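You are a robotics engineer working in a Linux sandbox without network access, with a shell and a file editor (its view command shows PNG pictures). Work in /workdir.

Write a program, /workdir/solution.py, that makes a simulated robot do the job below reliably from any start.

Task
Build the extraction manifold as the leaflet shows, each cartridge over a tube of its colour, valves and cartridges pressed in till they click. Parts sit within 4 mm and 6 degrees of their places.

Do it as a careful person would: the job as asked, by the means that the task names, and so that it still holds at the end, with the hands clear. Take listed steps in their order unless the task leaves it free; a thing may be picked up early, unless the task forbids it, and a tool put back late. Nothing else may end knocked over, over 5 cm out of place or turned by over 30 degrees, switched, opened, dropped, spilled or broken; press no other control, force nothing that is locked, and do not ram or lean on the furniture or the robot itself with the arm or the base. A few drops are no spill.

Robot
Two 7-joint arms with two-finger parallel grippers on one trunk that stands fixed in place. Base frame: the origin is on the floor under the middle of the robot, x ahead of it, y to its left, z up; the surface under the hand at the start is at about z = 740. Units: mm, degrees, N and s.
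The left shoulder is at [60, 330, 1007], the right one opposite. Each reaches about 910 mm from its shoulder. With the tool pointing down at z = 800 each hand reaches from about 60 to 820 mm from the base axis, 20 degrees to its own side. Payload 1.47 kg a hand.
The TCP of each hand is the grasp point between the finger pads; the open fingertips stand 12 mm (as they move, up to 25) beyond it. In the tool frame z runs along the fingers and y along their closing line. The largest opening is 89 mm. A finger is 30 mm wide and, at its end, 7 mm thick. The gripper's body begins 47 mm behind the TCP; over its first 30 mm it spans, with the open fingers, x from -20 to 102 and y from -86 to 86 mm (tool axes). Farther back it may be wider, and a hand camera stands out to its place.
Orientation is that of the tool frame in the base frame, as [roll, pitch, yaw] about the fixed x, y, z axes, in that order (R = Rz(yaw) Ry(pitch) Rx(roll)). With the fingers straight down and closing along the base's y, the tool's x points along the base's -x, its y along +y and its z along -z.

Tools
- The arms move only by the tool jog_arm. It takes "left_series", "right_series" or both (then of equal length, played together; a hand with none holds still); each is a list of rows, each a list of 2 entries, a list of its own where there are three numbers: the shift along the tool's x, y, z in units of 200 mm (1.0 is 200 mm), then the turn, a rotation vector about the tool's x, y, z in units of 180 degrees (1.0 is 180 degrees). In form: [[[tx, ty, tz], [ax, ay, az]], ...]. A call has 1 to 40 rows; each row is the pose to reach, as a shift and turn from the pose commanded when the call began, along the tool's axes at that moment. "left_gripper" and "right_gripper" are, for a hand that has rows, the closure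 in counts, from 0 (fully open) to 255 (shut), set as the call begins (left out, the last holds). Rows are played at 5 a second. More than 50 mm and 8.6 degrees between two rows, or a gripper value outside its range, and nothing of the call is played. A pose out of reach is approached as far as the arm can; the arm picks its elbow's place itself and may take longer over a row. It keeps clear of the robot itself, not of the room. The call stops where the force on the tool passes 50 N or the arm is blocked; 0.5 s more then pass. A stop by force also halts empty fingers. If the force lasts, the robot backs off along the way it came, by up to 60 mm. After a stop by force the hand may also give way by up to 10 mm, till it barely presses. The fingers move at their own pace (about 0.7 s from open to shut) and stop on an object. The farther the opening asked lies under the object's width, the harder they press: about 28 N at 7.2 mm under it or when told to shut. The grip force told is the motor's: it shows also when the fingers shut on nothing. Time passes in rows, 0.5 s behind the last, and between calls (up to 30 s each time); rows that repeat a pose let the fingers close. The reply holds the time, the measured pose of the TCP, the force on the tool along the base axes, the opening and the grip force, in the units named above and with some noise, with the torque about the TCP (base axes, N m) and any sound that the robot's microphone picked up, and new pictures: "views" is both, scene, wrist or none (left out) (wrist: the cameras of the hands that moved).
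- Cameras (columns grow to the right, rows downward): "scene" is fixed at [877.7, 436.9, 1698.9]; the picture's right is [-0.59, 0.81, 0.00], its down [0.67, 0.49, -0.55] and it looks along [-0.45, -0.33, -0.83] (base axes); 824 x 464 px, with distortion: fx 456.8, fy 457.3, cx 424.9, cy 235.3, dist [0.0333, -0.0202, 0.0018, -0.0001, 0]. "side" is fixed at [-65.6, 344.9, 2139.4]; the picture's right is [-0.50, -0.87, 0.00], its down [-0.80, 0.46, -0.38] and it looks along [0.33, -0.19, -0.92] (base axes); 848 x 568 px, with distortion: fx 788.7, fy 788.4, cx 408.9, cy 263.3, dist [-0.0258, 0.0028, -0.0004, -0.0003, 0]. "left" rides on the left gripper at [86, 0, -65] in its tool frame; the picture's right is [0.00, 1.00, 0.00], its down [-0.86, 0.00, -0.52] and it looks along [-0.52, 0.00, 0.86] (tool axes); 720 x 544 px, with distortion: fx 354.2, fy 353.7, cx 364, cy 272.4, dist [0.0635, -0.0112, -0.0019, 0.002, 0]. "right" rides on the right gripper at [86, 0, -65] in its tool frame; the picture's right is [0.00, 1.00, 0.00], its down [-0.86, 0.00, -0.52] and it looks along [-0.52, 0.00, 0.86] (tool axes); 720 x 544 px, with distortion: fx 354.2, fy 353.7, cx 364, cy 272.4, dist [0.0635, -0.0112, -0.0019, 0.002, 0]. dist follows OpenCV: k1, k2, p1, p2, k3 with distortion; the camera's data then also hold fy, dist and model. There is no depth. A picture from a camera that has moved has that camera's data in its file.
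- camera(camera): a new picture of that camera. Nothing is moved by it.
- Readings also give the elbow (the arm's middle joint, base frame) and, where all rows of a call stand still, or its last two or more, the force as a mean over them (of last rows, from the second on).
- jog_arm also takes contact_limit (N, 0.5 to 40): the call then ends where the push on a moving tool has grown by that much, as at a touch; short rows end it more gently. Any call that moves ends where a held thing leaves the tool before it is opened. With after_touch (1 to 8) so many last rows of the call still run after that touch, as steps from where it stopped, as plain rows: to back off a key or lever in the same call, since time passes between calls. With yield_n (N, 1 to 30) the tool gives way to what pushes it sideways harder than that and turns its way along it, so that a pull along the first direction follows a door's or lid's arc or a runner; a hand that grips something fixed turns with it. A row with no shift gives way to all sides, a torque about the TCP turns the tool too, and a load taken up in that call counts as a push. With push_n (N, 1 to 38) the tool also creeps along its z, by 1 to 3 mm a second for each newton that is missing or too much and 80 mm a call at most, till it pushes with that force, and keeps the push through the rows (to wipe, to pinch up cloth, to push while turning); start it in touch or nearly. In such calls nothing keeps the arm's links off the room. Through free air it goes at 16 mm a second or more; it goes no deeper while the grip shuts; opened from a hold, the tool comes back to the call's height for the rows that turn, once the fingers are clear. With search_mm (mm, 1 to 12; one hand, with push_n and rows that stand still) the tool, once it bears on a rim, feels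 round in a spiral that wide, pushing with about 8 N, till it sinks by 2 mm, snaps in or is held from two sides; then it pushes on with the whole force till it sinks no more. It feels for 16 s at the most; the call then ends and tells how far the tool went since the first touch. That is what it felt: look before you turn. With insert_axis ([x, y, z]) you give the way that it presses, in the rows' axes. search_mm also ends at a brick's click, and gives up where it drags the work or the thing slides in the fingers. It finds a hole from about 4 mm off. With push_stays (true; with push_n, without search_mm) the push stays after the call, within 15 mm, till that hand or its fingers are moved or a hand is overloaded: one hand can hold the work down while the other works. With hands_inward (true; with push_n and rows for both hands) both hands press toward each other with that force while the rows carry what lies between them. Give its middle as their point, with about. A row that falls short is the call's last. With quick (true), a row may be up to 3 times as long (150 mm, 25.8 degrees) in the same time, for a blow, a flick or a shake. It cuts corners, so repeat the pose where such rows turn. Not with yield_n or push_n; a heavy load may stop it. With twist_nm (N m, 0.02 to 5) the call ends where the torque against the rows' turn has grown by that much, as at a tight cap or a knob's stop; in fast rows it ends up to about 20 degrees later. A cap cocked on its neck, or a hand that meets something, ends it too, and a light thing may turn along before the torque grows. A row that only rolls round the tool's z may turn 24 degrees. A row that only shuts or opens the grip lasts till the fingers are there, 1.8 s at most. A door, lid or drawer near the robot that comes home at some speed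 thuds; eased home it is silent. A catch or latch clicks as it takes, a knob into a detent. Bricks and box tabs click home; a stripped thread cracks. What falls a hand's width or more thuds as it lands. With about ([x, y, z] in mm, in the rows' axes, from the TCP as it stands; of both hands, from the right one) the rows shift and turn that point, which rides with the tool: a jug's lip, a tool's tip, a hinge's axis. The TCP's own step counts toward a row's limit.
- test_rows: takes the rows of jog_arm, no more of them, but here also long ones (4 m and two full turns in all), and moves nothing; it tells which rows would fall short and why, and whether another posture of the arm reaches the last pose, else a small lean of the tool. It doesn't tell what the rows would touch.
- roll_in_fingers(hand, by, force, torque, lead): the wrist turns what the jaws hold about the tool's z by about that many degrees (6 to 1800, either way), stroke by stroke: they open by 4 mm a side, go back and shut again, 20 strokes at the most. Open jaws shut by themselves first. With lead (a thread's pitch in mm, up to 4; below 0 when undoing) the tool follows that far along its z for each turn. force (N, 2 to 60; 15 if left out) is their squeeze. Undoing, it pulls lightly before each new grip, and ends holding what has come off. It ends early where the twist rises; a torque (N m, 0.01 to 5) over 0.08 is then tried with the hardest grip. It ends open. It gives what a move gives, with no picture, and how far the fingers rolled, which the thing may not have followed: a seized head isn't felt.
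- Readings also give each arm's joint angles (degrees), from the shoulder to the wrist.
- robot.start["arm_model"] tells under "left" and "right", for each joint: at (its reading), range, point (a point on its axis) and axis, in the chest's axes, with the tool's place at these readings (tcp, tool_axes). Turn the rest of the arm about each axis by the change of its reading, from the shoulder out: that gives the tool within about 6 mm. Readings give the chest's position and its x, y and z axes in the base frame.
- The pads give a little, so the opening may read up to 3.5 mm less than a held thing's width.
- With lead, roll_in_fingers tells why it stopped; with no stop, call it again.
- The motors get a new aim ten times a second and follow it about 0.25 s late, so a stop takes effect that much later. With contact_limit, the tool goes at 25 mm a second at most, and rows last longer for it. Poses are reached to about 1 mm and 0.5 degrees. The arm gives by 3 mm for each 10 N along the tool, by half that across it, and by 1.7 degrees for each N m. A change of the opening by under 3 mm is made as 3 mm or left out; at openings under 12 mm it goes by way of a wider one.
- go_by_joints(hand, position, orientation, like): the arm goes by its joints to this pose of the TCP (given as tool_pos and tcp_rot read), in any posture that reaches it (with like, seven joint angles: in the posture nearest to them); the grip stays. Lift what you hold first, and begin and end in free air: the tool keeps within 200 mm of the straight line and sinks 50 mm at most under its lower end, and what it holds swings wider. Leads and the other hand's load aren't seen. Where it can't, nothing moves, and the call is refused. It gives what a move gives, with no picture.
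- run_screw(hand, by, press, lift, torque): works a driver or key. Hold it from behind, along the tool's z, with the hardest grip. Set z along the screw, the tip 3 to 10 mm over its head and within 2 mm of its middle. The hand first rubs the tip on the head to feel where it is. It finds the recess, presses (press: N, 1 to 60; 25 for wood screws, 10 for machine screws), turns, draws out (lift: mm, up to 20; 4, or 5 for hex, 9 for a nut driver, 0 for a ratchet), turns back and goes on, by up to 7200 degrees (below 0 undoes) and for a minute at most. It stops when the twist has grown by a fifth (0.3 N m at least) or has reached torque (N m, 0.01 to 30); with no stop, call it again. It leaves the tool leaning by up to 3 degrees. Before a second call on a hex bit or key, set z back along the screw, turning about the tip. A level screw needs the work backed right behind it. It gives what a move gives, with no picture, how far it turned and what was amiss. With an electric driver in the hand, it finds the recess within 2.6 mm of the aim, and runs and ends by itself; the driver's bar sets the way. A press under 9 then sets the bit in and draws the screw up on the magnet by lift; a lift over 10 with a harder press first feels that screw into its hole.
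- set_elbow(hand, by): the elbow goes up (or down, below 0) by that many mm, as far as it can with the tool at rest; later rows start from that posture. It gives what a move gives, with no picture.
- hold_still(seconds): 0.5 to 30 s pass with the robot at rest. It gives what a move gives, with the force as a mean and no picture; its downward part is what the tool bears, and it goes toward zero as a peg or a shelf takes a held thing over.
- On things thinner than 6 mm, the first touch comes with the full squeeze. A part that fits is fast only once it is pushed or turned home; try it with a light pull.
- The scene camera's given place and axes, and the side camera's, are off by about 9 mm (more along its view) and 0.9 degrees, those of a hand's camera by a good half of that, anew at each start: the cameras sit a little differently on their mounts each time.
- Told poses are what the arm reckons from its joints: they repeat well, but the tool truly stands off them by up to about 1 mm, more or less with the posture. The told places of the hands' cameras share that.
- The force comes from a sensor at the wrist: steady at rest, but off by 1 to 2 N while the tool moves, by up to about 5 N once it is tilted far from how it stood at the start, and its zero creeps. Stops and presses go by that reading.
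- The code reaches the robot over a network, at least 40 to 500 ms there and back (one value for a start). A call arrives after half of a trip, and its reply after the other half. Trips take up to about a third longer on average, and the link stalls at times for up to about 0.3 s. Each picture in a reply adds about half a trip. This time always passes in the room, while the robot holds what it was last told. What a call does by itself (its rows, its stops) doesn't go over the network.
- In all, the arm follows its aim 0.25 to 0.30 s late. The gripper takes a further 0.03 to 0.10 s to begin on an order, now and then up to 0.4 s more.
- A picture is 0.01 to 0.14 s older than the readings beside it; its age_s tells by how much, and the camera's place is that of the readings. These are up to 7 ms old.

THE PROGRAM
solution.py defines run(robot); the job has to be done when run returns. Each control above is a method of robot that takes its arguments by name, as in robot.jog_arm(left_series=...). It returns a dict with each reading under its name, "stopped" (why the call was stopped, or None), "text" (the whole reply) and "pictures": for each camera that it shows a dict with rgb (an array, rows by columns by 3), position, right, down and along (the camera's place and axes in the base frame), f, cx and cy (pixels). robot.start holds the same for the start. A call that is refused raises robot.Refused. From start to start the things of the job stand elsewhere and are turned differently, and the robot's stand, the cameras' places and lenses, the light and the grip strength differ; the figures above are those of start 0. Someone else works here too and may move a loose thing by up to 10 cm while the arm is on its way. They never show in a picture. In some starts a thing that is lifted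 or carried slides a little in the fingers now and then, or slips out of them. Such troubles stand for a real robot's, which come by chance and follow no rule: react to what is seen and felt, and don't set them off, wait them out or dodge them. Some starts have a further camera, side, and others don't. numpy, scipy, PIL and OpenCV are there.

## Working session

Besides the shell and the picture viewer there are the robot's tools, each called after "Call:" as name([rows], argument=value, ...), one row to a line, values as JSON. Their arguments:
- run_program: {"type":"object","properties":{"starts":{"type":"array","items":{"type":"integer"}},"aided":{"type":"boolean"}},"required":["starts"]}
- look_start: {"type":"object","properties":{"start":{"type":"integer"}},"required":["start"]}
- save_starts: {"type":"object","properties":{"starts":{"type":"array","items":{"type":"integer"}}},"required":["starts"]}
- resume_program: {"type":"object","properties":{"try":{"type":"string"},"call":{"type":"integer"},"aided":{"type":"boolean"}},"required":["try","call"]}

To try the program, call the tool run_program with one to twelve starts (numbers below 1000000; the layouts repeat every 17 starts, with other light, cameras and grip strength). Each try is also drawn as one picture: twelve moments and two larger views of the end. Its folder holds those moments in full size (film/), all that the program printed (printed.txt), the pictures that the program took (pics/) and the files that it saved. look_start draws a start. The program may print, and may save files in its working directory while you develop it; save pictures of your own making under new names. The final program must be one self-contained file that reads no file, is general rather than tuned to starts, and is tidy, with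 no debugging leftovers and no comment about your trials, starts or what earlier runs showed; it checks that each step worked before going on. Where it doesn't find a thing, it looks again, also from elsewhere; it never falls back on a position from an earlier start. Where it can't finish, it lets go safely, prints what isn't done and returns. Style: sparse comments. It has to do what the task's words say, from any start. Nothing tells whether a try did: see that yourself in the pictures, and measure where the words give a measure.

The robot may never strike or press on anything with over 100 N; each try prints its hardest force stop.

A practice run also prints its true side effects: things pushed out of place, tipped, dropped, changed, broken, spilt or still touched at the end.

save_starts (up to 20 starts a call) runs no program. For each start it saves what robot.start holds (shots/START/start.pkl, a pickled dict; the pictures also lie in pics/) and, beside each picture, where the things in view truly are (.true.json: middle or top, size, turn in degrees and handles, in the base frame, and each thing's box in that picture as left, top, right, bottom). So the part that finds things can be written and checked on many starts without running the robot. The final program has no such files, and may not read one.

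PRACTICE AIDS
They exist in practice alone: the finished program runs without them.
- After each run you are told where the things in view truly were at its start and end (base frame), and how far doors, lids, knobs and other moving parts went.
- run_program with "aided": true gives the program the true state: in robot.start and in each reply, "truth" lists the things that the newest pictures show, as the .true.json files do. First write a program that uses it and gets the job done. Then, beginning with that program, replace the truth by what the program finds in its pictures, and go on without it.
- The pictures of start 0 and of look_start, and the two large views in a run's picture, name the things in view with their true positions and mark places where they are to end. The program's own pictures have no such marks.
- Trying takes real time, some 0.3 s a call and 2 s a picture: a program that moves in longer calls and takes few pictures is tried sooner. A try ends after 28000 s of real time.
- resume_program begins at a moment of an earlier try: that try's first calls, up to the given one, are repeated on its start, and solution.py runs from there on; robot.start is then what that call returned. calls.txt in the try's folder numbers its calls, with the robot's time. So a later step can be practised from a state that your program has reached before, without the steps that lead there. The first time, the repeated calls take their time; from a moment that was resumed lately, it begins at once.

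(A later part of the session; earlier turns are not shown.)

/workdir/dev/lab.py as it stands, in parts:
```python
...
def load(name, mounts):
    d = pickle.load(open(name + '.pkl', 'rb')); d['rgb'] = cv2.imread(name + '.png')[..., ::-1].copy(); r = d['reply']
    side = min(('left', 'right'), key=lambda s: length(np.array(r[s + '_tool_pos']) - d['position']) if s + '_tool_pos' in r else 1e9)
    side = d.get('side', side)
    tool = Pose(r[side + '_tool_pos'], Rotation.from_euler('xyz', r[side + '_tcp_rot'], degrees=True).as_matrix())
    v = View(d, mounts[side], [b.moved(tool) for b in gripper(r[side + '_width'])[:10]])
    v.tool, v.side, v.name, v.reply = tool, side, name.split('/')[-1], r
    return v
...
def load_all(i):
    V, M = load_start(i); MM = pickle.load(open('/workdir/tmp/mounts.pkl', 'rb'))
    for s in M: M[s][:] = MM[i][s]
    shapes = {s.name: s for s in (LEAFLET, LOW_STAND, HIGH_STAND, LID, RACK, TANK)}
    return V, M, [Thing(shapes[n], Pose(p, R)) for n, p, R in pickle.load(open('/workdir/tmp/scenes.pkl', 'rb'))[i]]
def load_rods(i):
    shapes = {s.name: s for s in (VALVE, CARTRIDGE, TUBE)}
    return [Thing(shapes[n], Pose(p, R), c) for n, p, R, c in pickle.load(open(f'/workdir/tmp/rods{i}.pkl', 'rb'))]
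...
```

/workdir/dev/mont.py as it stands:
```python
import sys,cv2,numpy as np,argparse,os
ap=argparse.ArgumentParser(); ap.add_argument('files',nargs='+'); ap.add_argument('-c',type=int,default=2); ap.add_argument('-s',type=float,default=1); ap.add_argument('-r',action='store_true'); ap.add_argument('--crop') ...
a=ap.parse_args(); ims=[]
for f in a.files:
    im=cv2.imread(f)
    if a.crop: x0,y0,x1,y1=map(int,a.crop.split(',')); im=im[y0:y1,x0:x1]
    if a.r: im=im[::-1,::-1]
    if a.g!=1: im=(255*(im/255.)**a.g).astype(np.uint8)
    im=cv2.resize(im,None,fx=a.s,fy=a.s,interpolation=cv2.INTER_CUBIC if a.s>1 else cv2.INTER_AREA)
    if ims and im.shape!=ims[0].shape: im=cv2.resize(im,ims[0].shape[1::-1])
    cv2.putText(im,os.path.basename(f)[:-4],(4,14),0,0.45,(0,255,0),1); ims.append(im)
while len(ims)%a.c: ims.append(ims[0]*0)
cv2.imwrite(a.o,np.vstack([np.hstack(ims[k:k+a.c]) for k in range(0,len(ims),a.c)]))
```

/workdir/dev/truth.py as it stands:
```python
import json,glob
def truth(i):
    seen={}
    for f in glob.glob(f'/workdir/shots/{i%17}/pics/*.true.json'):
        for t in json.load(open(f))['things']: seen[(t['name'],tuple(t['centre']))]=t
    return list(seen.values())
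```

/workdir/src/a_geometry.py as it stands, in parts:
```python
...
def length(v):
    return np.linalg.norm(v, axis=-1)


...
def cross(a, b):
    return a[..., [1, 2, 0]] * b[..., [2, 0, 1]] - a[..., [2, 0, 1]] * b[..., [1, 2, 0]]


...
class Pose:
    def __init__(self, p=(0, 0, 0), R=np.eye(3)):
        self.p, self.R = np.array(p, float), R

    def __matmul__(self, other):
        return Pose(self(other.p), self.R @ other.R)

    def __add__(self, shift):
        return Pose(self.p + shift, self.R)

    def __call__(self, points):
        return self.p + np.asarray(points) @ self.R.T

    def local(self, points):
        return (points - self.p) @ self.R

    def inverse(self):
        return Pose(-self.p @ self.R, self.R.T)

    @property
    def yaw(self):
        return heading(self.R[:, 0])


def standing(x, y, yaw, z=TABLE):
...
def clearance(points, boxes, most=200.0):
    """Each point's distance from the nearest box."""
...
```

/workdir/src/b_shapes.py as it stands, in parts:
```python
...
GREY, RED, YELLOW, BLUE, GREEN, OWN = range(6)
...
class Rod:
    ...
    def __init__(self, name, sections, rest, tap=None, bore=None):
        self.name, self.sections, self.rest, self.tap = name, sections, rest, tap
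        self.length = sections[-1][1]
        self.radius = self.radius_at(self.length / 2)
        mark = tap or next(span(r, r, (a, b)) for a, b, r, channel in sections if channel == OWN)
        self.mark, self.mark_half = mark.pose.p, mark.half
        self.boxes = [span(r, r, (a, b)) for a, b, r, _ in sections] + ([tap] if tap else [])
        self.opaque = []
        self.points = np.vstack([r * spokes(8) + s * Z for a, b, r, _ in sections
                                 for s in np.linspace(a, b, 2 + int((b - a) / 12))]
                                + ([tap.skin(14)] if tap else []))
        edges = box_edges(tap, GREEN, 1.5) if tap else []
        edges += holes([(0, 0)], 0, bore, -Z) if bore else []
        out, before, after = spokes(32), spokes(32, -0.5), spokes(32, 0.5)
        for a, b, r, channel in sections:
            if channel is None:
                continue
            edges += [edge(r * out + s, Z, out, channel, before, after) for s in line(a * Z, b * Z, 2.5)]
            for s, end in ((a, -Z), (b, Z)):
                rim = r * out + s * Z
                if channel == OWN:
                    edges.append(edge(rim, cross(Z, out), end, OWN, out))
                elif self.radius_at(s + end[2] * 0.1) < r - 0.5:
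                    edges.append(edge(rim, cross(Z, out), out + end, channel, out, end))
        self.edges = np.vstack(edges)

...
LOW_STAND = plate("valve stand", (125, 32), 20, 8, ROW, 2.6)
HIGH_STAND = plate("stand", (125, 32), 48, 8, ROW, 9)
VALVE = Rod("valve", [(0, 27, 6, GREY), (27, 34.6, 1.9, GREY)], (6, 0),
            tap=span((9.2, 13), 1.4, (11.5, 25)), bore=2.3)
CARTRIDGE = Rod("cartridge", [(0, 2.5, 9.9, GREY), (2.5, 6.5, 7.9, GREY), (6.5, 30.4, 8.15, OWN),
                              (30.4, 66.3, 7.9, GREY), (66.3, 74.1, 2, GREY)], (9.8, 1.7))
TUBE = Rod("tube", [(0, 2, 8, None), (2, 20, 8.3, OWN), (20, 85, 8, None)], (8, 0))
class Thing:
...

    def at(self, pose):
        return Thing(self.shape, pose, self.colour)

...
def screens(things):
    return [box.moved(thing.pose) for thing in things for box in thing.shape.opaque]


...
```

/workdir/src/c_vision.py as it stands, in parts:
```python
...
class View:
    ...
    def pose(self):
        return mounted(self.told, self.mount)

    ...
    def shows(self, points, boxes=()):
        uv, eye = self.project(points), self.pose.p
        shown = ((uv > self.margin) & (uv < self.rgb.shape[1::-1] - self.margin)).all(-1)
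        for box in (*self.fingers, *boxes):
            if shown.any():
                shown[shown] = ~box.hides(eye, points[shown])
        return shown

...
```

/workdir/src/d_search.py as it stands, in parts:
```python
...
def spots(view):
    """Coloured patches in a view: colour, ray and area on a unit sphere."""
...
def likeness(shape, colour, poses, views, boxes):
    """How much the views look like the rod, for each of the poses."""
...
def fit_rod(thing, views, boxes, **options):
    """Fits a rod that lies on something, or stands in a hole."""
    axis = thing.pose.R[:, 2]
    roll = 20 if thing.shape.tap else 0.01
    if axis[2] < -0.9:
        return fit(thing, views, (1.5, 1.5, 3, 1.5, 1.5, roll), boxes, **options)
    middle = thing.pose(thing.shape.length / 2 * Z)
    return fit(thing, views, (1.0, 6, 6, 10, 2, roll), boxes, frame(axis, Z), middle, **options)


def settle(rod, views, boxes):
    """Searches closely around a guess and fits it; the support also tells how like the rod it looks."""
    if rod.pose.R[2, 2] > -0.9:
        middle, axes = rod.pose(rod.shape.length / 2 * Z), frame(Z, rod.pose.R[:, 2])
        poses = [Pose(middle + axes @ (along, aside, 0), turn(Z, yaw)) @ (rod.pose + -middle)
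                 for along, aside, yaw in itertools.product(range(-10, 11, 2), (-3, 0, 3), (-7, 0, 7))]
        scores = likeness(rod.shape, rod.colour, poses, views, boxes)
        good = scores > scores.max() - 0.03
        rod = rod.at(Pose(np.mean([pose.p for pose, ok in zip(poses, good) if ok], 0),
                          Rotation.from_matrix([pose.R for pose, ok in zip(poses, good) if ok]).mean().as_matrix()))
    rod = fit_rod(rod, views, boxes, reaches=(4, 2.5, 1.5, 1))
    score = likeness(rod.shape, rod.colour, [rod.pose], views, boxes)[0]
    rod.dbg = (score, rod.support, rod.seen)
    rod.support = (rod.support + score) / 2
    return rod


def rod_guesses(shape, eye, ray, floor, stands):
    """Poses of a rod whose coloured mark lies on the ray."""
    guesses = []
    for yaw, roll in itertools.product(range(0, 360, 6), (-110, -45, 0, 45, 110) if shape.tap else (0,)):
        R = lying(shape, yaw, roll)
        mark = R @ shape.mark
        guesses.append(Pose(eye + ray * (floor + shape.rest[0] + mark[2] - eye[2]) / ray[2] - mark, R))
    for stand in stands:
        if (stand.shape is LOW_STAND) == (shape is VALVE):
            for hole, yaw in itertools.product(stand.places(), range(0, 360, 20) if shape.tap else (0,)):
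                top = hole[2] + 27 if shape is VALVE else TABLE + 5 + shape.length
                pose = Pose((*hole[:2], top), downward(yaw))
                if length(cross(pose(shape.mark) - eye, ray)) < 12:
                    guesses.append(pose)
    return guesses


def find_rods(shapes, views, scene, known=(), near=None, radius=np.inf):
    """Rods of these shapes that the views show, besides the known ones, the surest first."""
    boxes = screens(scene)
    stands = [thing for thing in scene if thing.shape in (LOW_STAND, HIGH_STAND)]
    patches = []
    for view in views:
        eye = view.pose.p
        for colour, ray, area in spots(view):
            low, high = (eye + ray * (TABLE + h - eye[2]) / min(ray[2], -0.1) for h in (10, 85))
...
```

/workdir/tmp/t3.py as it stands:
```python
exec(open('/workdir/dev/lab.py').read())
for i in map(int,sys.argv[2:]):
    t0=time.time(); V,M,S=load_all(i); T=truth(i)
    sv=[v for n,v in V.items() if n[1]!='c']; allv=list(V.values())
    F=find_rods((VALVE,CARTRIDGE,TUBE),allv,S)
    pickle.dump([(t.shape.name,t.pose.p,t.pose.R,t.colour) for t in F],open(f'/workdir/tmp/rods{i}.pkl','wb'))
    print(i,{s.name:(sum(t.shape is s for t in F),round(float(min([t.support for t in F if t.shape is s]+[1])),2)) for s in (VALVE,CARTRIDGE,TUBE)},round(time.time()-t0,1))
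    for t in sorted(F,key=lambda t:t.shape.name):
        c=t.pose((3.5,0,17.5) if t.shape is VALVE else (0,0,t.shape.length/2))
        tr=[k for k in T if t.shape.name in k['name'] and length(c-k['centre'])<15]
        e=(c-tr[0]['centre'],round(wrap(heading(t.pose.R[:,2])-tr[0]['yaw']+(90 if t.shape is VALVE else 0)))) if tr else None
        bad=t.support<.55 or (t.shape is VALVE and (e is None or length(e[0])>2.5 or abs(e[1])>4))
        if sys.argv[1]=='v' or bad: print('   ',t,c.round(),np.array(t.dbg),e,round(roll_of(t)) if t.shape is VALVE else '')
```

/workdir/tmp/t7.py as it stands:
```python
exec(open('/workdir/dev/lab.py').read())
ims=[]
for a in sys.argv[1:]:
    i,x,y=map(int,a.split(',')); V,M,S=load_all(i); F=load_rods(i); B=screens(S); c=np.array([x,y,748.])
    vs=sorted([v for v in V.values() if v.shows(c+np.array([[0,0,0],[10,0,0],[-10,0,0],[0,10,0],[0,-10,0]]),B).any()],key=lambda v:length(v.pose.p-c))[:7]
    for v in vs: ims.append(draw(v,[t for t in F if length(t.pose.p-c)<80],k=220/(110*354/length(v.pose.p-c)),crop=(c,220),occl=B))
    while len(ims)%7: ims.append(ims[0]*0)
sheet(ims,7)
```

View /workdir/start0/pics/000_scene.png

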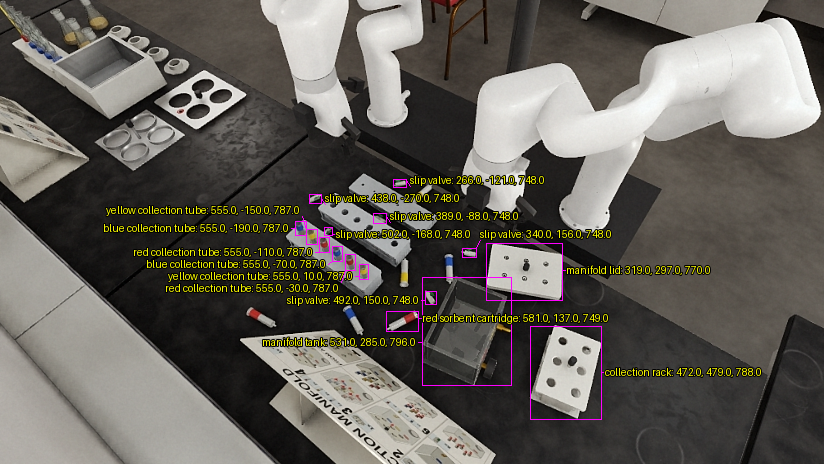

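View /workdir/start0/pics/000_side.png

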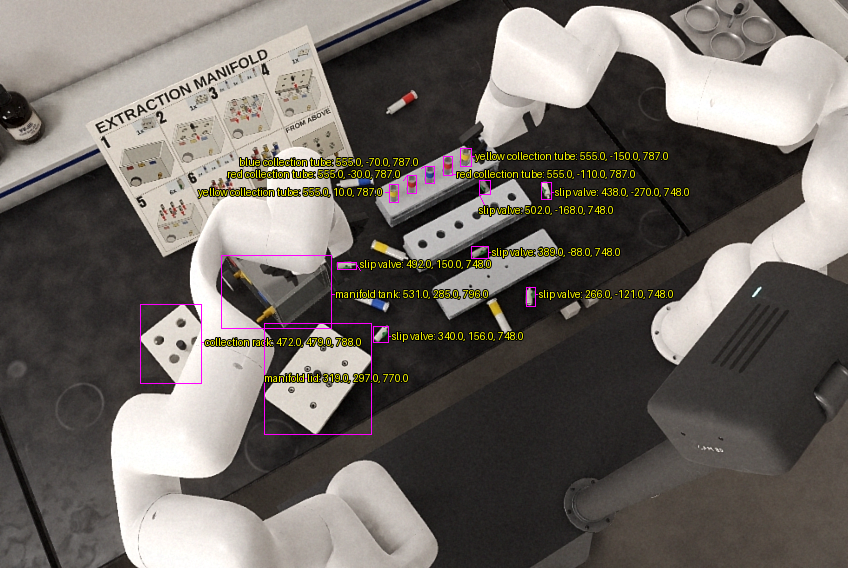

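```bash
cd /workdir && python3 -c "
import pickle
d=pickle.load(open('data/0/R1.pkl','rb')); r=d['reply']
print([k for k in d]); print({k:v for k,v in r.items() if k not in ('truth','text')}); print(r['text'][:900])
s=pickle.load(open('shots/0/start.pkl','rb')); print(s['arm_model']['left']['range'], s['arm_model']['right']['range'], s['arm_model']['left']['point'],s['arm_model']['left']['axis'])
"; for r in 008 011; do echo == $r; cut -c1-210 runs/${r}_start0/printed.txt | head -40; done
```

```text
['position', 'right', 'down', 'along', 'f', 'cx', 'cy', 'fy', 'dist', 'model', 'age_s', 'reply']
{'stopped': None, 'time': 75.6, 'left_tool_pos': [349.6, 479.8, 1079.7], 'left_tcp_rot': [-179.9, -0.3, 180.0], 'left_ft_force': [0.4, 0.0, 0.4], 'left_mean force': [0.43, -0.09, 0.41], 'left_wrist_torque': [0.0, 0.06, 0.0], 'left_width': 88.8, 'left_grip_force': 0.0, 'left_joint angles': [-28.3, -29.3, 0.8, 125.7, 0.3, 83.9, 152.3], 'left_elbow': [-26.1, 282.8, 1288.0], 'right_tool_pos': [402.0, -19.7, 1068.9], 'right_tcp_rot': [-179.8, -11.2, 179.8], 'right_ft_force': [0.2, -0.4, 0.3], 'right_mean force': [0.26, -0.41, 0.16], 'right_wrist_torque': [0.06, 0.01, -0.02], 'right_width': 88.8, 'right_grip_force': 0.0, 'right_joint angles': [36.2, 4.1, 2.5, 94.1, 6.7, 90.6, -141.6], 'right_elbow': [117.9, -285.0, 1295.0], "right joints allow a turn about the tool's z of": [310.0, -30.0], 'chest position': [0.1, -0.0, 1007.0], 'chest axes': [[1.0, 0.0, 0.0], [0.0, 1.0, 0.0], [0.0, 0.0, 1.0]]}
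time: 75.6
left_tool_pos: [349.6, 479.8, 1079.7]
left_tcp_rot: [-179.9, -0.3, 180.0]
left_ft_force: [0.4, 0.0, 0.4]
left_mean force: [0.43, -0.09, 0.41]
left_wrist_torque: [0.0, 0.06, 0.0]
left_width: 88.8
left_grip_force: 0.0
left_joint angles: [-28.3, -29.3, 0.8, 125.7, 0.3, 83.9, 152.3]
left_elbow: [-26.1, 282.8, 1288.0]
right_tool_pos: [402.0, -19.7, 1068.9]
right_tcp_rot: [-179.8, -11.2, 179.8]
right_ft_force: [0.2, -0.4, 0.3]
right_mean force: [0.26, -0.41, 0.16]
right_wrist_torque: [0.06, 0.01, -0.02]
right_width: 88.8
right_grip_force: 0.0
right_joint angles: [36.2, 4.1, 2.5, 94.1, 6.7, 90.6, -141.6]
right_elbow: [117.9, -285.0, 1295.0]
right joints allow a turn about the tool's z of: [310.0, -30.0]
chest position: [0.1, -0.0, 1007.0]
chest axes: [[1.0, 0.0, 0.0], [0.0, 1.0, 0.0], [0.0, 0.0, 1.0]]
[[-175.0, 175.0], [-116.0, 118.0], [-175.0, 175.0], [-3.0, 181.0], [-175.0, 175.0], [-95.0, 178.0], [-175.0, 175.0]] [[-175.0, 175.0], [-116.0, 118.0], [-175.0, 175.0], [-3.0, 181.0], [-175.0, 175.0], [-95.0, 178.0], [-175.0, 175.0]] [[60.0, 330.0, 0.0], [60.0, 330.0, 0.0], [35.0, 511.5, 228.7], [78.2, 490.5, 250.0], [353.1, 272.7, 265.7], [353.1, 272.7, 265.7], [407.5, 219.4, 168.8]] [[0.0, 0.0, -1.0], [0.9907, 0.1363, 0.0], [0.0852, -0.6193, -0.7805], [0.5629, 0.6763, -0.4751], [-0.7053, 0.6928, 0.1503], [0.7008, 0.7133, 0.0008], [-0.0013, 0.0002, 1.0]]
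== 008
touch t 152.7 l [495.5 232.2 914.5] [-179.9, -0.2, 102.0] F [0.0, 0.0, 0.2] w 12.0 27.9 ["stopped in row 7 (left hand): the force on the tool changed by as much as was asked; the commanded pose now lies on the 
   truth slip valve [493.0, 240.0, 883.0] -150.0 1 [865.0, 900.0] in tool [ 8.04 -0.77 31.53]
push 8 t 155.3 l [495.7 232.  912.4] [-179.8, -0.3, 102.1] F [-3.6, 1.1, 8.4] w 12.0 27.8 []
   truth slip valve [493.0, 240.0, 881.0] -150.0 1 [863.0, 898.0] in tool [ 8.22 -0.85 31.45]
push 15 t 157.9 l [496.7 231.7 910.9] [-179.8, -0.2, 102.0] F [-5.0, 0.7, 13.8] w 12.0 28.1 []
   truth slip valve [493.0, 240.0, 879.0] -151.0 2 [862.0, 897.0] in tool [ 8.78 -1.78 31.94]
push 22 t 160.4 l [497.4 230.4 909.2] [-179.9, -0.1, 102.0] F [-6.7, -0.5, 21.5] w 12.0 27.9 []
   truth slip valve [494.0, 239.0, 878.0] -151.0 6 [860.0, 897.0] in tool [ 9.06 -1.48 31.22]
push 30 t 163.0 l [497.2 230.6 905.6] [-179.9, -0.1, 102.1] F [-10.6, 1.3, 29.6] w 12.0 27.9 ['heard: snap']
   truth slip valve [494.0, 240.0, 875.0] -151.0 5 [857.0, 894.0] in tool [ 9.81 -1.11 30.62]
push 38 t 165.6 l [496.5 229.7 890.3] [180.0, 0.0, 102.1] F [-15.9, 0.4, 37.0] w 11.6 28.3 []
   truth slip valve [493.0, 241.0, 874.0] -153.0 0 [857.0, 892.0] in tool [11.78 -1.05 16.3 ]
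   truth slip valve [493.0, 241.0, 875.0] -153.0 0 [857.0, 892.0] in tool [ 9.04  0.07 35.32]
== 011
touch t 225.8 l [493.4 238.  961. ] [179.8, 0.3, 101.8] F [0.5, -0.5, 0.0] w 19.2 28.0 ["stopped in row 8 (left hand): the force on the tool changed by as much as was asked; the commanded pose now lies on the r
push 8 t 228.4 l [494.7 238.1 959.5] [-179.9, 0.2, 101.8] F [-0.6, -0.1, 7.3] w 19.2 28.0 []
[0.05, 0.06, 0.01]
push 16 t 231.0 l [495.7 237.5 958. ] [179.8, 0.3, 101.9] F [-1.0, 0.4, 16.0] w 19.2 27.8 []
[0.05, 0.18, 0.0]
push 24 t 233.6 l [497.6 237.7 952.5] [179.3, 0.3, 101.9] F [-0.2, 0.4, 23.3] w 19.2 27.9 ['heard: snap']
[0.09, 0.14, 0.0]
pull t 236.5 l [497.1 238.2 952.5] [179.2, 0.5, 101.8] F [1.8, -0.6, 16.5] w 19.2 28.1 []
top t 246.5 l [492.6 244.6 981.9] [-178.8, -0.3, 101.4] F [0.3, -0.3, 1.1] w 0.0 22.2 ["stopped in row 18 (left hand): the force on the tool changed by as much as was asked; the commanded pose now lies on the r
38 t 249.9 l [500.7 244.3 980.4] [179.0, 0.6, 101.5] F [1.1, 2.2, 37.7] w 0.0 22.0 []
```

```bash
cd /workdir && python3 dev/mont.py data/14/Rc2.png data/14/Lc3.png -c 2 -g 0.8; ls runs/010_start0 runs/011_start0 runs/008_start0
```

```text
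runs/008_start0:
after.pkl
after.png
calls.txt
film
film.png
pics
printed.txt
pushed.pkl
pushed.png
solution.py

runs/010_start0:
c_above.pkl
c_above.png
c_shut.pkl
c_shut.png
calls.txt
film
film.png
h1.pkl
h1.png
h1r.pkl
h1r.png
h2.pkl
h2.png
h3.pkl
h3.png
h3r.pkl
h3r.png
over.pkl
over.png
pics
printed.txt
solution.py

runs/011_start0:
after.pkl
after.png
after2.pkl
after2.png
calls.txt
film
film.png
pics
printed.txt
pushed.pkl
pushed.png
side.pkl
side.png
solution.py
```

View /workdir/tmp/m.png

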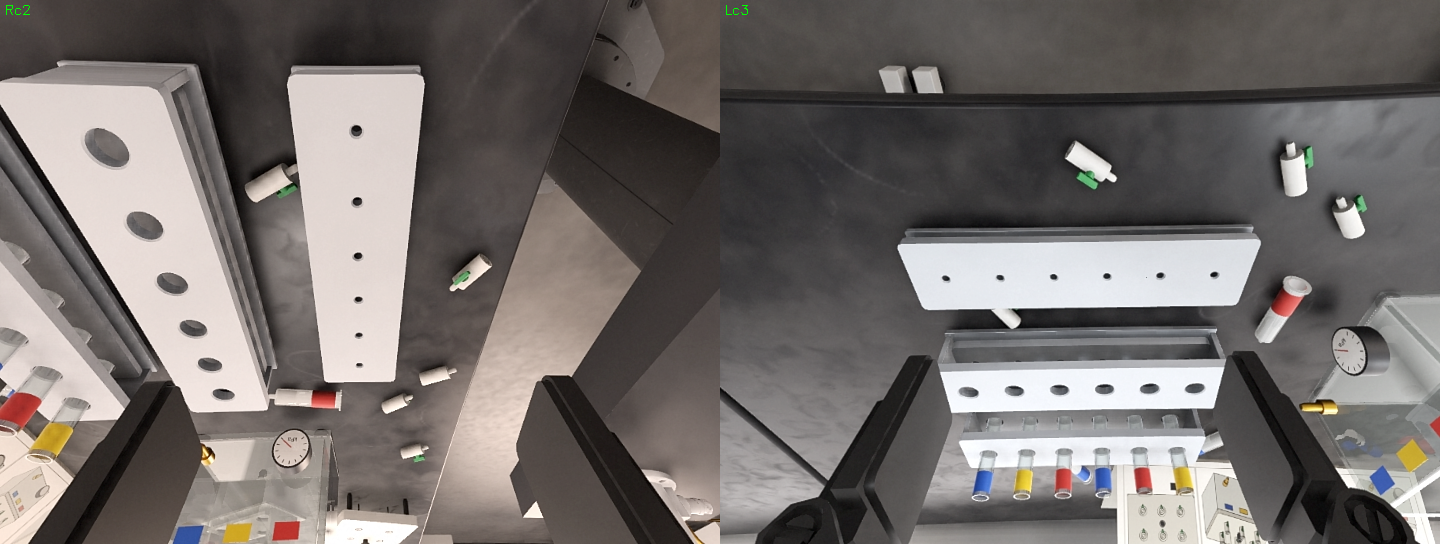

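```bash
cd /workdir && python3 - <<'EOF'
import re
s=open('src/d_search.py').read()
a=s.index('def find_rods(')
s=s[:a]+'''def overlap(rod, other):
    core = rod.pose(np.outer(np.linspace(3, rod.shape.length - 9, 8), Z))
    return clearance(core, other.boxes()).min() < 1


def find_rods(shapes, views, scene, near=None, radius=np.inf):
    """Rods of these shapes that the views show, the surest first."""
    boxes = screens(scene)
    stands = [thing for thing in scene if thing.shape in (LOW_STAND, HIGH_STAND)]
    patches = []
    for view in views:
        eye = view.pose.p
        for colour, ray, area in spots(view):
            low, high = (eye + ray * (TABLE + h - eye[2]) / min(ray[2], -0.1) for h in (10, 85))
            area *= length(low - eye) ** 2
            on_bench = ray[2] < -0.45 and 170 < low[0] < 930 and -520 < high[1] < 760
            close = near is None or length(cross(near - eye, ray)) < radius
            sized = 8 < area < 300 if colour == GREEN else 60 < area < 1100
            if on_bench and close and sized and view.shows(high[None], boxes)[0]:
                patches.append((area * ray[2] ** 4, view, colour, ray, low, high))
    found = []
    for _, view, colour, ray, low, high in sorted(patches, key=lambda patch: -patch[0]):
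        eye = view.pose.p
        if any(rod.colour == colour and rod.support > 0.55 and length(cross(rod.pose(rod.shape.mark) - eye, ray)) < 12
               for rod in found):
            continue
        witnesses = [other for other in views if other.shows(np.array([low, high]), boxes).any()]
        witnesses = sorted(witnesses, key=lambda other: (other is not view, length(other.pose.p - low)))[:4]
        for shape in shapes:
            guesses = rod_guesses(shape, eye, ray, stands) if (shape is VALVE) == (colour == GREEN) else []
            guesses = [guess for guess in guesses if view.shows(guess(shape.mark[None]), boxes)[0]]
            if not guesses:
                continue
            scores = likeness(shape, colour, guesses, witnesses, boxes)
            axes = np.array([guess.R[:, 2] for guess in guesses])
            for best in {scores.argmax(), (scores - 9 * (axes @ axes[scores.argmax()] > 0.5)).argmax()}:
                if scores[best] > max(0.1, scores.max() - 0.3):
                    rod = settle(Thing(shape, guesses[best], colour), witnesses, boxes)
                    rivals = [other for other in found if overlap(rod, other) or overlap(other, rod)]
                    if rod.support > max([0.4] + [other.support for other in rivals]):
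                        found = [other for other in found if other not in rivals] + [rod]
    return sorted(found, key=lambda rod: -rod.support)
'''
s=s.replace('def rod_guesses(shape, eye, ray, floor, stands):','def rod_guesses(shape, eye, ray, stands):').replace('(floor + shape.rest[0]','(TABLE + shape.rest[0]')
s=s.replace("rod.support = (rod.support + score) / 2","rod.support = (rod.support + score) / 2 - 0.2 * (rod.shape is TUBE and not rod.upright)")
s=s.replace("if rod.pose.R[2, 2] > -0.9:","if not rod.upright:").replace("if axis[2] < -0.9:","if thing.upright:")
open('src/d_search.py','w').write(s)
s=open('src/b_shapes.py').read()
s=s.replace('''    def at(self, pose):''','''    @property
    def upright(self):
        return self.pose.R[2, 2] < -0.9

    def at(self, pose):''')
open('src/b_shapes.py','w').write(s)
EOF
(python3 tmp/t3.py q 0 1 2 3 4 5 6 7 8 > tmp/o1.txt &  python3 tmp/t3.py q 9 10 11 12 13 14 15 16 > tmp/o2.txt; wait); cat tmp/o1.txt tmp/o2.txt | cut -c1-170
```

```text
0 {'valve': (6, 0.8), 'cartridge': (6, 0.74), 'tube': (6, 0.56)} 17.0
1 {'valve': (6, 0.82), 'cartridge': (6, 0.71), 'tube': (6, 0.55)} 9.6
    yellow tube [ 586. -182.  788.] [  0.37   0.73 127.  ] (array([0.28, 1.25, 1.24]), -106) 
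2 {'valve': (6, 0.66), 'cartridge': (6, 0.77), 'tube': (6, 0.5)} 10.5
    blue tube [534. -11. 787.] [  0.38   0.67 112.  ] (array([-0.67,  1.  ,  0.16]), 29) 
    yellow tube [536.  69. 787.] [  0.36   0.65 104.  ] (array([0.5 , 1.05, 0.08]), -40) 
    red tube [535.  28. 787.] [  0.31   0.68 114.  ] (array([0.35, 0.09, 0.27]), -68) 
    valve [ 653. -147.  745.] [  0.82   0.93 393.  ] (array([ 0.27, -0.4 ,  0.12]), 179) 107
    valve [260. -67. 745.] [  0.93   0.81 386.  ] (array([-0.39,  0.68,  0.19]), 179) 109
    valve [ 352. -224.  745.] [  0.8    0.89 364.  ] (array([ 0.3 , -0.38, -0.07]), 179) 107
3 {'valve': (6, 0.85), 'cartridge': (6, 0.83), 'tube': (6, 0.53)} 9.5
    yellow tube [604. -14. 788.] [  0.23   0.82 119.  ] (array([ 0.17, -0.34,  0.63]), -61) 
    valve [ 415. -267.  746.] [  0.95   0.89 325.  ] (array([-0.28, -0.32,  0.56]), 180) 111
    valve [300. -83. 746.] [  0.9    0.85 398.  ] (array([-0.41,  0.25,  0.74]), 180) 111
4 {'valve': (6, 0.86), 'cartridge': (6, 0.74), 'tube': (6, 0.51)} 11.2
    red tube [586. -34. 787.] [  0.26   0.82 122.  ] (array([ 0.11,  0.04, -0.01]), -120) 
    yellow tube [589.  86. 787.] [  0.35   0.72 105.  ] (array([ 0.05,  0.19, -0.09]), -54) 
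    red tube [588.  46. 787.] [  0.28   0.74 106.  ] (array([-0.05,  0.28,  0.27]), -20) 
5 {'valve': (6, 0.67), 'cartridge': (6, 0.77), 'tube': (6, 0.54)} 10.2
    yellow tube [683. 106. 787.] [  0.31   0.78 117.  ] (array([ 0.95,  0.18, -0.07]), -14) 
    valve [684. 204. 745.] [  0.83   0.91 387.  ] (array([ 0.65, -0.4 ,  0.39]), 179) 108
    valve [440. 170. 745.] [  0.88   0.85 378.  ] (array([0.04, 0.74, 0.21]), 180) 112
    valve [352. -88. 744.] [  0.9    0.73 399.  ] (array([ 0.59, -1.08, -0.53]), 180) 107
    valve [ 462. -103.  746.] [  0.79   0.55 115.  ] None 88
6 {'valve': (6, 0.76), 'cartridge': (6, 0.62), 'tube': (6, 0.53)} 10.3
    yellow tube [656.  27. 787.] [  0.3    0.76 114.  ] (array([-1.12,  0.89, -0.43]), -75) 
    valve [ 683. -288.  749.] [  0.86   0.86 374.  ] (array([-2.19,  1.61,  1.37]), 0) 46
    valve [ 354. -137.  745.] [  0.9    0.75 376.  ] (array([-1.55,  0.41, -0.23]), 180) 111
    valve [ 586. -260.  747.] [  0.85   0.67 332.  ] (array([-1.18,  0.38,  2.34]), 180) 110
7 {'valve': (6, 0.81), 'cartridge': (6, 0.72), 'tube': (6, 0.55)} 8.8
    valve [463. 311. 750.] [  0.79   0.89 392.  ] (array([-1.42, -0.65,  1.97]), 0) 45
    valve [ 479. -151.  745.] [  0.79   0.86 376.  ] (array([0.56, 0.64, 0.01]), 178) 116
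8 {'valve': (6, 0.83), 'cartridge': (6, 0.83), 'tube': (6, 0.61)} 9.0
    valve [356.  32. 746.] [  0.93   0.91 360.  ] (array([-0.56,  0.62,  0.86]), 179) 110
    valve [ 391. -159.  745.] [  0.92   0.91 388.  ] (array([-0.23,  0.43,  0.37]), 179) 111
    valve [429.  34. 746.] [  0.8    0.86 329.  ] (array([-0.23,  0.71,  0.59]), 179) 110
9 {'valve': (6, 0.86), 'cartridge': (6, 0.83), 'tube': (6, 0.5)} 8.5
    yellow tube [555.  59. 788.] [  0.22   0.78 106.  ] (array([ 0.03, -1.39,  0.78]), -34) 
    valve [ 258. -160.  745.] [  0.93   0.91 392.  ] (array([ 0.26, -1.03,  0.14]), 179) 112
    valve [251. -96. 745.] [  0.9    0.89 398.  ] (array([-0.14, -1.45,  0.27]), 178) 107
    valve [580. 179. 745.] [  0.84   0.93 391.  ] (array([ 1.34, -0.51,  0.24]), 180) 108
    valve [ 392. -106.  745.] [  0.85   0.88 389.  ] (array([ 0.61, -1.23,  0.44]), -178) -107
10 {'valve': (6, 0.79), 'cartridge': (6, 0.75), 'tube': (6, 0.52)} 8.7
    yellow tube [606.  60. 787.] [  0.27   0.77 104.  ] (array([ 0.5 , -0.09, -0.19]), -177) 
    valve [325. 101. 744.] [  0.91   0.89 367.  ] (array([ 0.31,  1.34, -0.57]), 179) 111
    valve [670. -22. 745.] [  0.83   0.93 290.  ] (array([-0.08, -0.32,  0.47]), 180) 111
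    valve [385. 216. 745.] [  0.81   0.88 353.  ] (array([ 0.09,  1.33, -0.11]), 180) 111
    valve [ 446. -216.  746.] [  0.75   0.83 337.  ] (array([ 0.04, -0.53,  1.08]), 179) 109
11 {'valve': (6, 0.82), 'cartridge': (6, 0.76), 'tube': (6, 0.48)} 12.8
    blue tube [586.  80. 788.] [  0.4   0.7 104. ] (array([0.15, 0.39, 0.66]), -66) 
    red tube [586. 120. 787.] [  0.3    0.78 116.  ] (array([ 0.75,  0.23, -0.02]), -4) 
    yellow tube [586.   0. 787.] [  0.27   0.75 103.  ] (array([ 0.32,  0.09, -0.02]), -127) 
    red tube [586.  40. 788.] [  0.23   0.74 110.  ] (array([-0.06,  0.41,  0.79]), -97) 
    yellow tube [585. 160. 787.] [  0.19   0.77 118.  ] (array([0.24, 0.03, 0.15]), -57) 
    valve [305. 208. 747.] [  0.91   0.88 345.  ] (array([-0.72, -1.03,  2.2 ]), 179) 109
    valve [258. -71. 746.] [  0.93   0.76 398.  ] (array([-0.23, -0.1 ,  0.55]), 179) 112
12 {'valve': (6, 0.75), 'cartridge': (6, 0.68), 'tube': (6, 0.61)} 9.8
    valve [ 373. -274.  745.] [  0.95   0.91 386.  ] (array([-0.77,  0.12, -0.01]), 179) 109
    valve [ 474. -323.  745.] [  0.93   0.85 326.  ] (array([-0.82, -1.11, -0.48]), 179) 111
    valve [472. -34. 745.] [  0.86   0.88 381.  ] (array([-0.93,  0.36,  0.43]), 180) 110
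    valve [442.  35. 746.] [  0.69   0.81 315.  ] (array([-0.73, -0.15,  0.82]), 179) 111
13 {'valve': (6, 0.82), 'cartridge': (6, 0.85), 'tube': (6, 0.59)} 8.1
    valve [ 269. -248.  745.] [  0.95   0.94 386.  ] (array([-0.2 ,  0.37, -0.14]), 179) 112
    valve [ 644. -120.  746.] [  0.84   0.91 399.  ] (array([0.35, 0.58, 1.19]), 179) 109
14 {'valve': (6, 0.81), 'cartridge': (6, 0.72), 'tube': (6, 0.54)} 10.5
    yellow tube [655.   9. 788.] [  0.26   0.82 115.  ] (array([ 0.45, -1.09,  0.59]), -85) 
    valve [ 484. -155.  745.] [  0.96   0.84 377.  ] (array([ 0.73, -0.76, -0.1 ]), 179) 112
    valve [357.  47. 746.] [  0.89   0.87 377.  ] (array([ 0.46, -0.59,  0.96]), 180) 112
    valve [393.  97. 745.] [  0.75   0.87 373.  ] (array([ 0.91, -0.15,  0.24]), 179) 112
15 {'valve': (6, 0.8), 'cartridge': (6, 0.72), 'tube': (6, 0.54)} 11.0
    yellow tube [606.  61. 787.] [  0.25   0.82 104.  ] (array([ 1.05,  0.6 , -0.12]), -38) 
    valve [300. -77. 745.] [  0.91   0.94 376.  ] (array([ 0.42, -0.63,  0.1 ]), 180) 112
    valve [675. 262. 746.] [  0.84   0.95 290.  ] (array([ 1.02, -0.04,  0.89]), 179) 107
    valve [366. 187. 745.] [  0.77   0.83 311.  ] (array([ 0.71, -0.21,  0.19]), 180) 110
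16 {'valve': (7, 0.69), 'cartridge': (6, 0.55), 'tube': (6, 0.57)} 10.4
    yellow cartridge [ 496. -120.  786.] [  0.39   0.71 288.  ] None 
    valve [317. -10. 745.] [  0.91   0.89 370.  ] (array([-0.31,  0.4 ,  0.31]), 179) 110
    valve [ 307. -187.  745.] [  0.91   0.85 375.  ] (array([-0.17, -0.36,  0.27]), 180) 110
    valve [ 429. -173.  745.] [  0.83   0.9  376.  ] (array([-0.17, -0.77,  0.44]), 178) 110
    valve [ 415. -169.  748.] [  0.82   0.56 108.  ] (array([-13.83,   2.89,   2.94]), 12) 56
```

```bash
cd /workdir && python3 - <<'EOF'
s=open('src/d_search.py').read()
s=s.replace('''    return clearance(core, other.boxes()).min() < 1
''','''    marks = rod.pose(rod.shape.mark) - other.pose(other.shape.mark)
    return clearance(core, other.boxes()).min() < 1 or length(marks) < 5
''')
open('src/d_search.py','w').write(s)
EOF
python3 -c "
import sys; sys.path.insert(0,'dev')
from truth import truth
print([(t['centre'],t['yaw'],t['tilt']) for t in truth(5) if 'valve' in t['name']])"; python3 tmp/t7.py 5,462,-103 16,420,-170 16,496,-120
```

```text
[([719.0, 354.0, 748.0], -162.0, 90), ([351.0, -87.0, 745.0], 61.0, 90), ([683.0, 204.0, 745.0], 125.0, 90), ([440.0, 169.0, 745.0], -18.0, 90), ([477.0, -101.0, 746.0], 6.0, 90), ([479.0, 41.0, 748.0], 165.0, 90)]
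```

View /workdir/tmp/m.png

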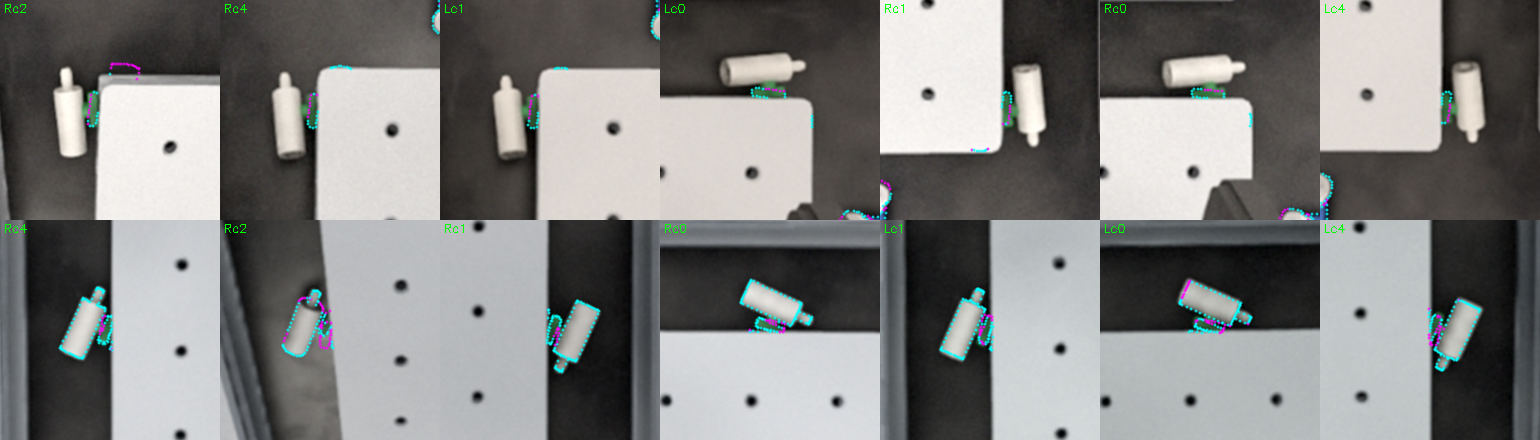

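```bash
cd /workdir && python3 - <<'EOF'
s=open('src/d_search.py').read()
s=s.replace('''def rod_guesses(shape, eye, ray, stands):
    """Poses of a rod whose coloured mark lies on the ray."""
    guesses = []
''','''def rod_guesses(shape, eye, ray, scene):
    """Poses of a rod whose coloured mark lies on the ray."""
    guesses = []
''')
s=s.replace('''    for stand in stands:
        if (stand.shape is LOW_STAND) == (shape is VALVE):
''','''    room = clearance(np.array([guess(shape.core) for guess in guesses]), screens(scene), 10).min(1)
    guesses = [guess for guess, free in zip(guesses, room > 1) if free]
    for stand in scene:
        if stand.shape is (LOW_STAND if shape is VALVE else HIGH_STAND):
''')
s=s.replace('''    stands = [thing for thing in scene if thing.shape in (LOW_STAND, HIGH_STAND)]
''','').replace("rod_guesses(shape, eye, ray, stands) if","rod_guesses(shape, eye, ray, scene) if")
s=s.replace('''    core = rod.pose(np.outer(np.linspace(3, rod.shape.length - 9, 8), Z))
''','').replace("clearance(core, other.boxes())","clearance(rod.pose(rod.shape.core), other.boxes())")
open('src/d_search.py','w').write(s)
s=open('src/b_shapes.py').read()
s=s.replace('''        self.opaque = []
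''','''        self.opaque = []
        self.core = np.outer(np.linspace(3, self.length - 12, 8), Z)
''')
open('src/b_shapes.py','w').write(s)
EOF
sed -i 's/abs(e\[1\])>4))/4<abs(e[1])<176))/; s/bad=t.support<.55/bad=t.support<.45/' tmp/t3.py
(python3 tmp/t3.py q 0 1 2 3 4 5 6 7 8 > tmp/o1.txt &  python3 tmp/t3.py q 9 10 11 12 13 14 15 16 > tmp/o2.txt; wait); cat tmp/o1.txt tmp/o2.txt | cut -c1-170
python3 - <<'EOF'
exec(open('/workdir/dev/lab.py').read())
for i in range(17):
    V,M,S=load_all(i); F=load_rods(i)
    print(i,[(t.shape.name[:4],*t.pose.p[:2].round().astype(int).tolist(),round(t.pose.yaw)) for t in S], sorted(t.colour for t in F if t.shape is CARTRIDGE),sorted(t.colour for t in F if t.shape is TUBE))
EOF
```

```text
0 {'valve': (6, 0.8), 'cartridge': (6, 0.74), 'tube': (6, 0.56)} 18.0
1 {'valve': (6, 0.82), 'cartridge': (6, 0.71), 'tube': (6, 0.55)} 8.6
2 {'valve': (6, 0.66), 'cartridge': (6, 0.77), 'tube': (6, 0.5)} 9.3
3 {'valve': (6, 0.85), 'cartridge': (6, 0.83), 'tube': (6, 0.53)} 8.4
4 {'valve': (6, 0.86), 'cartridge': (6, 0.74), 'tube': (6, 0.51)} 9.6
5 {'valve': (6, 0.82), 'cartridge': (6, 0.77), 'tube': (6, 0.54)} 8.3
6 {'valve': (6, 0.76), 'cartridge': (6, 0.62), 'tube': (6, 0.53)} 8.3
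    valve [ 683. -288.  749.] [  0.86   0.86 374.  ] (array([-2.19,  1.61,  1.37]), 0) 46
    valve [ 586. -260.  747.] [  0.85   0.67 332.  ] (array([-1.18,  0.38,  2.34]), 180) 110
7 {'valve': (6, 0.81), 'cartridge': (6, 0.72), 'tube': (6, 0.55)} 7.2
    valve [463. 311. 750.] [  0.79   0.89 392.  ] (array([-1.42, -0.65,  1.97]), 0) 45
8 {'valve': (6, 0.83), 'cartridge': (6, 0.83), 'tube': (6, 0.61)} 7.7
9 {'valve': (6, 0.86), 'cartridge': (6, 0.83), 'tube': (6, 0.5)} 8.4
10 {'valve': (6, 0.79), 'cartridge': (6, 0.75), 'tube': (6, 0.52)} 8.8
11 {'valve': (6, 0.82), 'cartridge': (6, 0.76), 'tube': (6, 0.48)} 11.2
    valve [305. 208. 747.] [  0.91   0.88 345.  ] (array([-0.72, -1.03,  2.2 ]), 179) 109
12 {'valve': (6, 0.75), 'cartridge': (6, 0.68), 'tube': (6, 0.61)} 9.1
13 {'valve': (6, 0.82), 'cartridge': (6, 0.85), 'tube': (6, 0.59)} 7.2
14 {'valve': (6, 0.81), 'cartridge': (6, 0.72), 'tube': (6, 0.54)} 9.0
15 {'valve': (6, 0.8), 'cartridge': (6, 0.72), 'tube': (6, 0.54)} 8.6
16 {'valve': (6, 0.87), 'cartridge': (6, 0.55), 'tube': (6, 0.57)} 8.0
0 [('leaf', 201, 253, 90), ('valv', 335, -90, 90), ('stan', 445, -90, 90), ('stan', 555, -90, 90), ('lid', 319, 297, 115), ('rack', 473, 479, 13), ('tank', 534, 270, -168)] [1, 1, 2, 2, 3, 3] [1, 1, 2, 2, 3, 3]
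1 [('leaf', 724, 147, -90), ('valv', 386, -89, 90), ('stan', 495, -89, 90), ('stan', 587, -121, 90), ('lid', 353, 420, 94), ('rack', 537, 355, 130), ('tank', 455, 159, 176)] [1, 1, 2, 2, 3, 3] [1, 1, 2, 2, 3, 3]
2 [('leaf', 703, 107, -88), ('valv', 334, -40, 90), ('stan', 444, -40, 90), ('stan', 534, -32, 90), ('lid', 315, 296, 169), ('rack', 543, 433, 174), ('tank', 524, 249, 93)] [1, 1, 2, 2, 3, 3] [1, 1, 2, 2, 3, 3]
3 [('leaf', 762, 122, -88), ('valv', 385, -90, 90), ('stan', 495, -90, 90), ('stan', 596, -113, 85), ('lid', 381, 509, 131), ('rack', 662, 438, 31), ('tank', 386, 277, 16)] [1, 1, 2, 2, 3, 3] [1, 1, 2, 2, 3, 3]
4 [('leaf', 751, 178, -93), ('valv', 384, -39, 90), ('stan', 494, -39, 90), ('stan', 586, -14, 89), ('lid', 420, 490, 57), ('rack', 700, 496, 133), ('tank', 360, 255, 0)] [1, 1, 2, 2, 3, 3] [1, 1, 2, 2, 3, 3]
5 [('leaf', 795, 329, -90), ('valv', 435, 10, 90), ('stan', 546, 10, 90), ('stan', 695, 7, 97), ('lid', 466, 553, 100), ('rack', 643, 509, 106), ('tank', 502, 296, -104)] [1, 1, 2, 2, 3, 3] [1, 1, 2, 2, 3, 3]
6 [('leaf', 810, 291, -79), ('valv', 433, -89, 90), ('stan', 543, -89, 90), ('stan', 666, -73, 96), ('lid', 442, 441, 158), ('rack', 643, 420, 25), ('tank', 458, 214, 89)] [1, 1, 2, 2, 3, 3] [1, 1, 2, 2, 3, 3]
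7 [('leaf', 819, 235, -91), ('valv', 434, -90, 90), ('stan', 544, -89, 90), ('stan', 638, -84, 95), ('lid', 475, 469, 35), ('rack', 693, 442, 86), ('tank', 552, 164, 159)] [1, 1, 2, 2, 3, 3] [1, 1, 2, 2, 3, 3]
8 [('leaf', 829, 160, -87), ('valv', 435, -140, 90), ('stan', 545, -140, 90), ('stan', 648, -132, 92), ('lid', 466, 417, 72), ('rack', 690, 405, 3), ('tank', 492, 188, 59)] [1, 1, 2, 2, 3, 3] [1, 1, 2, 2, 3, 3]
9 [('leaf', 701, 303, -80), ('valv', 335, -41, 90), ('stan', 445, -41, 90), ('stan', 555, -41, 90), ('lid', 454, 572, 113), ('rack', 558, 350, 102), ('tank', 374, 242, -169)] [1, 1, 2, 2, 3, 3] [1, 1, 2, 2, 3, 3]
10 [('leaf', 743, 324, -102), ('valv', 385, -40, 90), ('stan', 495, -40, 90), ('stan', 605, -39, 90), ('lid', 375, 467, 85), ('rack', 552, 475, 124), ('tank', 567, 229, -49)] [1, 1, 2, 2, 3, 3] [1, 1, 2, 2, 3, 3]
11 [('leaf', 680, 371, -87), ('valv', 335, 10, 90), ('stan', 445, 10, 90), ('stan', 586, 60, 91), ('lid', 353, 533, 138), ('rack', 553, 528, 113), ('tank', 564, 290, -90)] [1, 1, 2, 2, 3, 3] [1, 1, 2, 2, 3, 3]
12 [('leaf', 792, 148, -88), ('valv', 434, -190, 90), ('stan', 544, -190, 90), ('stan', 654, -190, 90), ('lid', 426, 382, 100), ('rack', 594, 345, 81), ('tank', 565, 108, 10)] [1, 1, 2, 2, 3, 3] [1, 1, 2, 2, 3, 3]
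13 [('leaf', 710, 142, -82), ('valv', 335, -140, 90), ('stan', 445, -140, 90), ('stan', 555, -139, 90), ('lid', 340, 374, 128), ('rack', 528, 387, 85), ('tank', 546, 152, -177)] [1, 1, 2, 2, 3, 3] [1, 1, 2, 2, 3, 3]
14 [('leaf', 820, 163, -95), ('valv', 435, -91, 90), ('stan', 546, -91, 90), ('stan', 655, -90, 90), ('lid', 429, 440, 74), ('rack', 616, 461, 34), ('tank', 550, 216, 2)] [1, 1, 2, 2, 3, 3] [1, 1, 2, 2, 3, 3]
15 [('leaf', 769, 176, -96), ('valv', 385, -40, 90), ('stan', 495, -40, 90), ('stan', 605, -40, 90), ('lid', 386, 479, 94), ('rack', 569, 465, 109), ('tank', 540, 212, -102)] [1, 1, 2, 2, 3, 3] [1, 1, 2, 2, 3, 3]
16 [('leaf', 745, 192, -92), ('valv', 385, -140, 90), ('stan', 495, -140, 90), ('stan', 605, -140, 90), ('lid', 389, 455, 135), ('rack', 589, 347, 9), ('tank', 452, 147, -148)] [1, 1, 2, 2, 3, 3] [1, 1, 2, 2, 3, 3]
```

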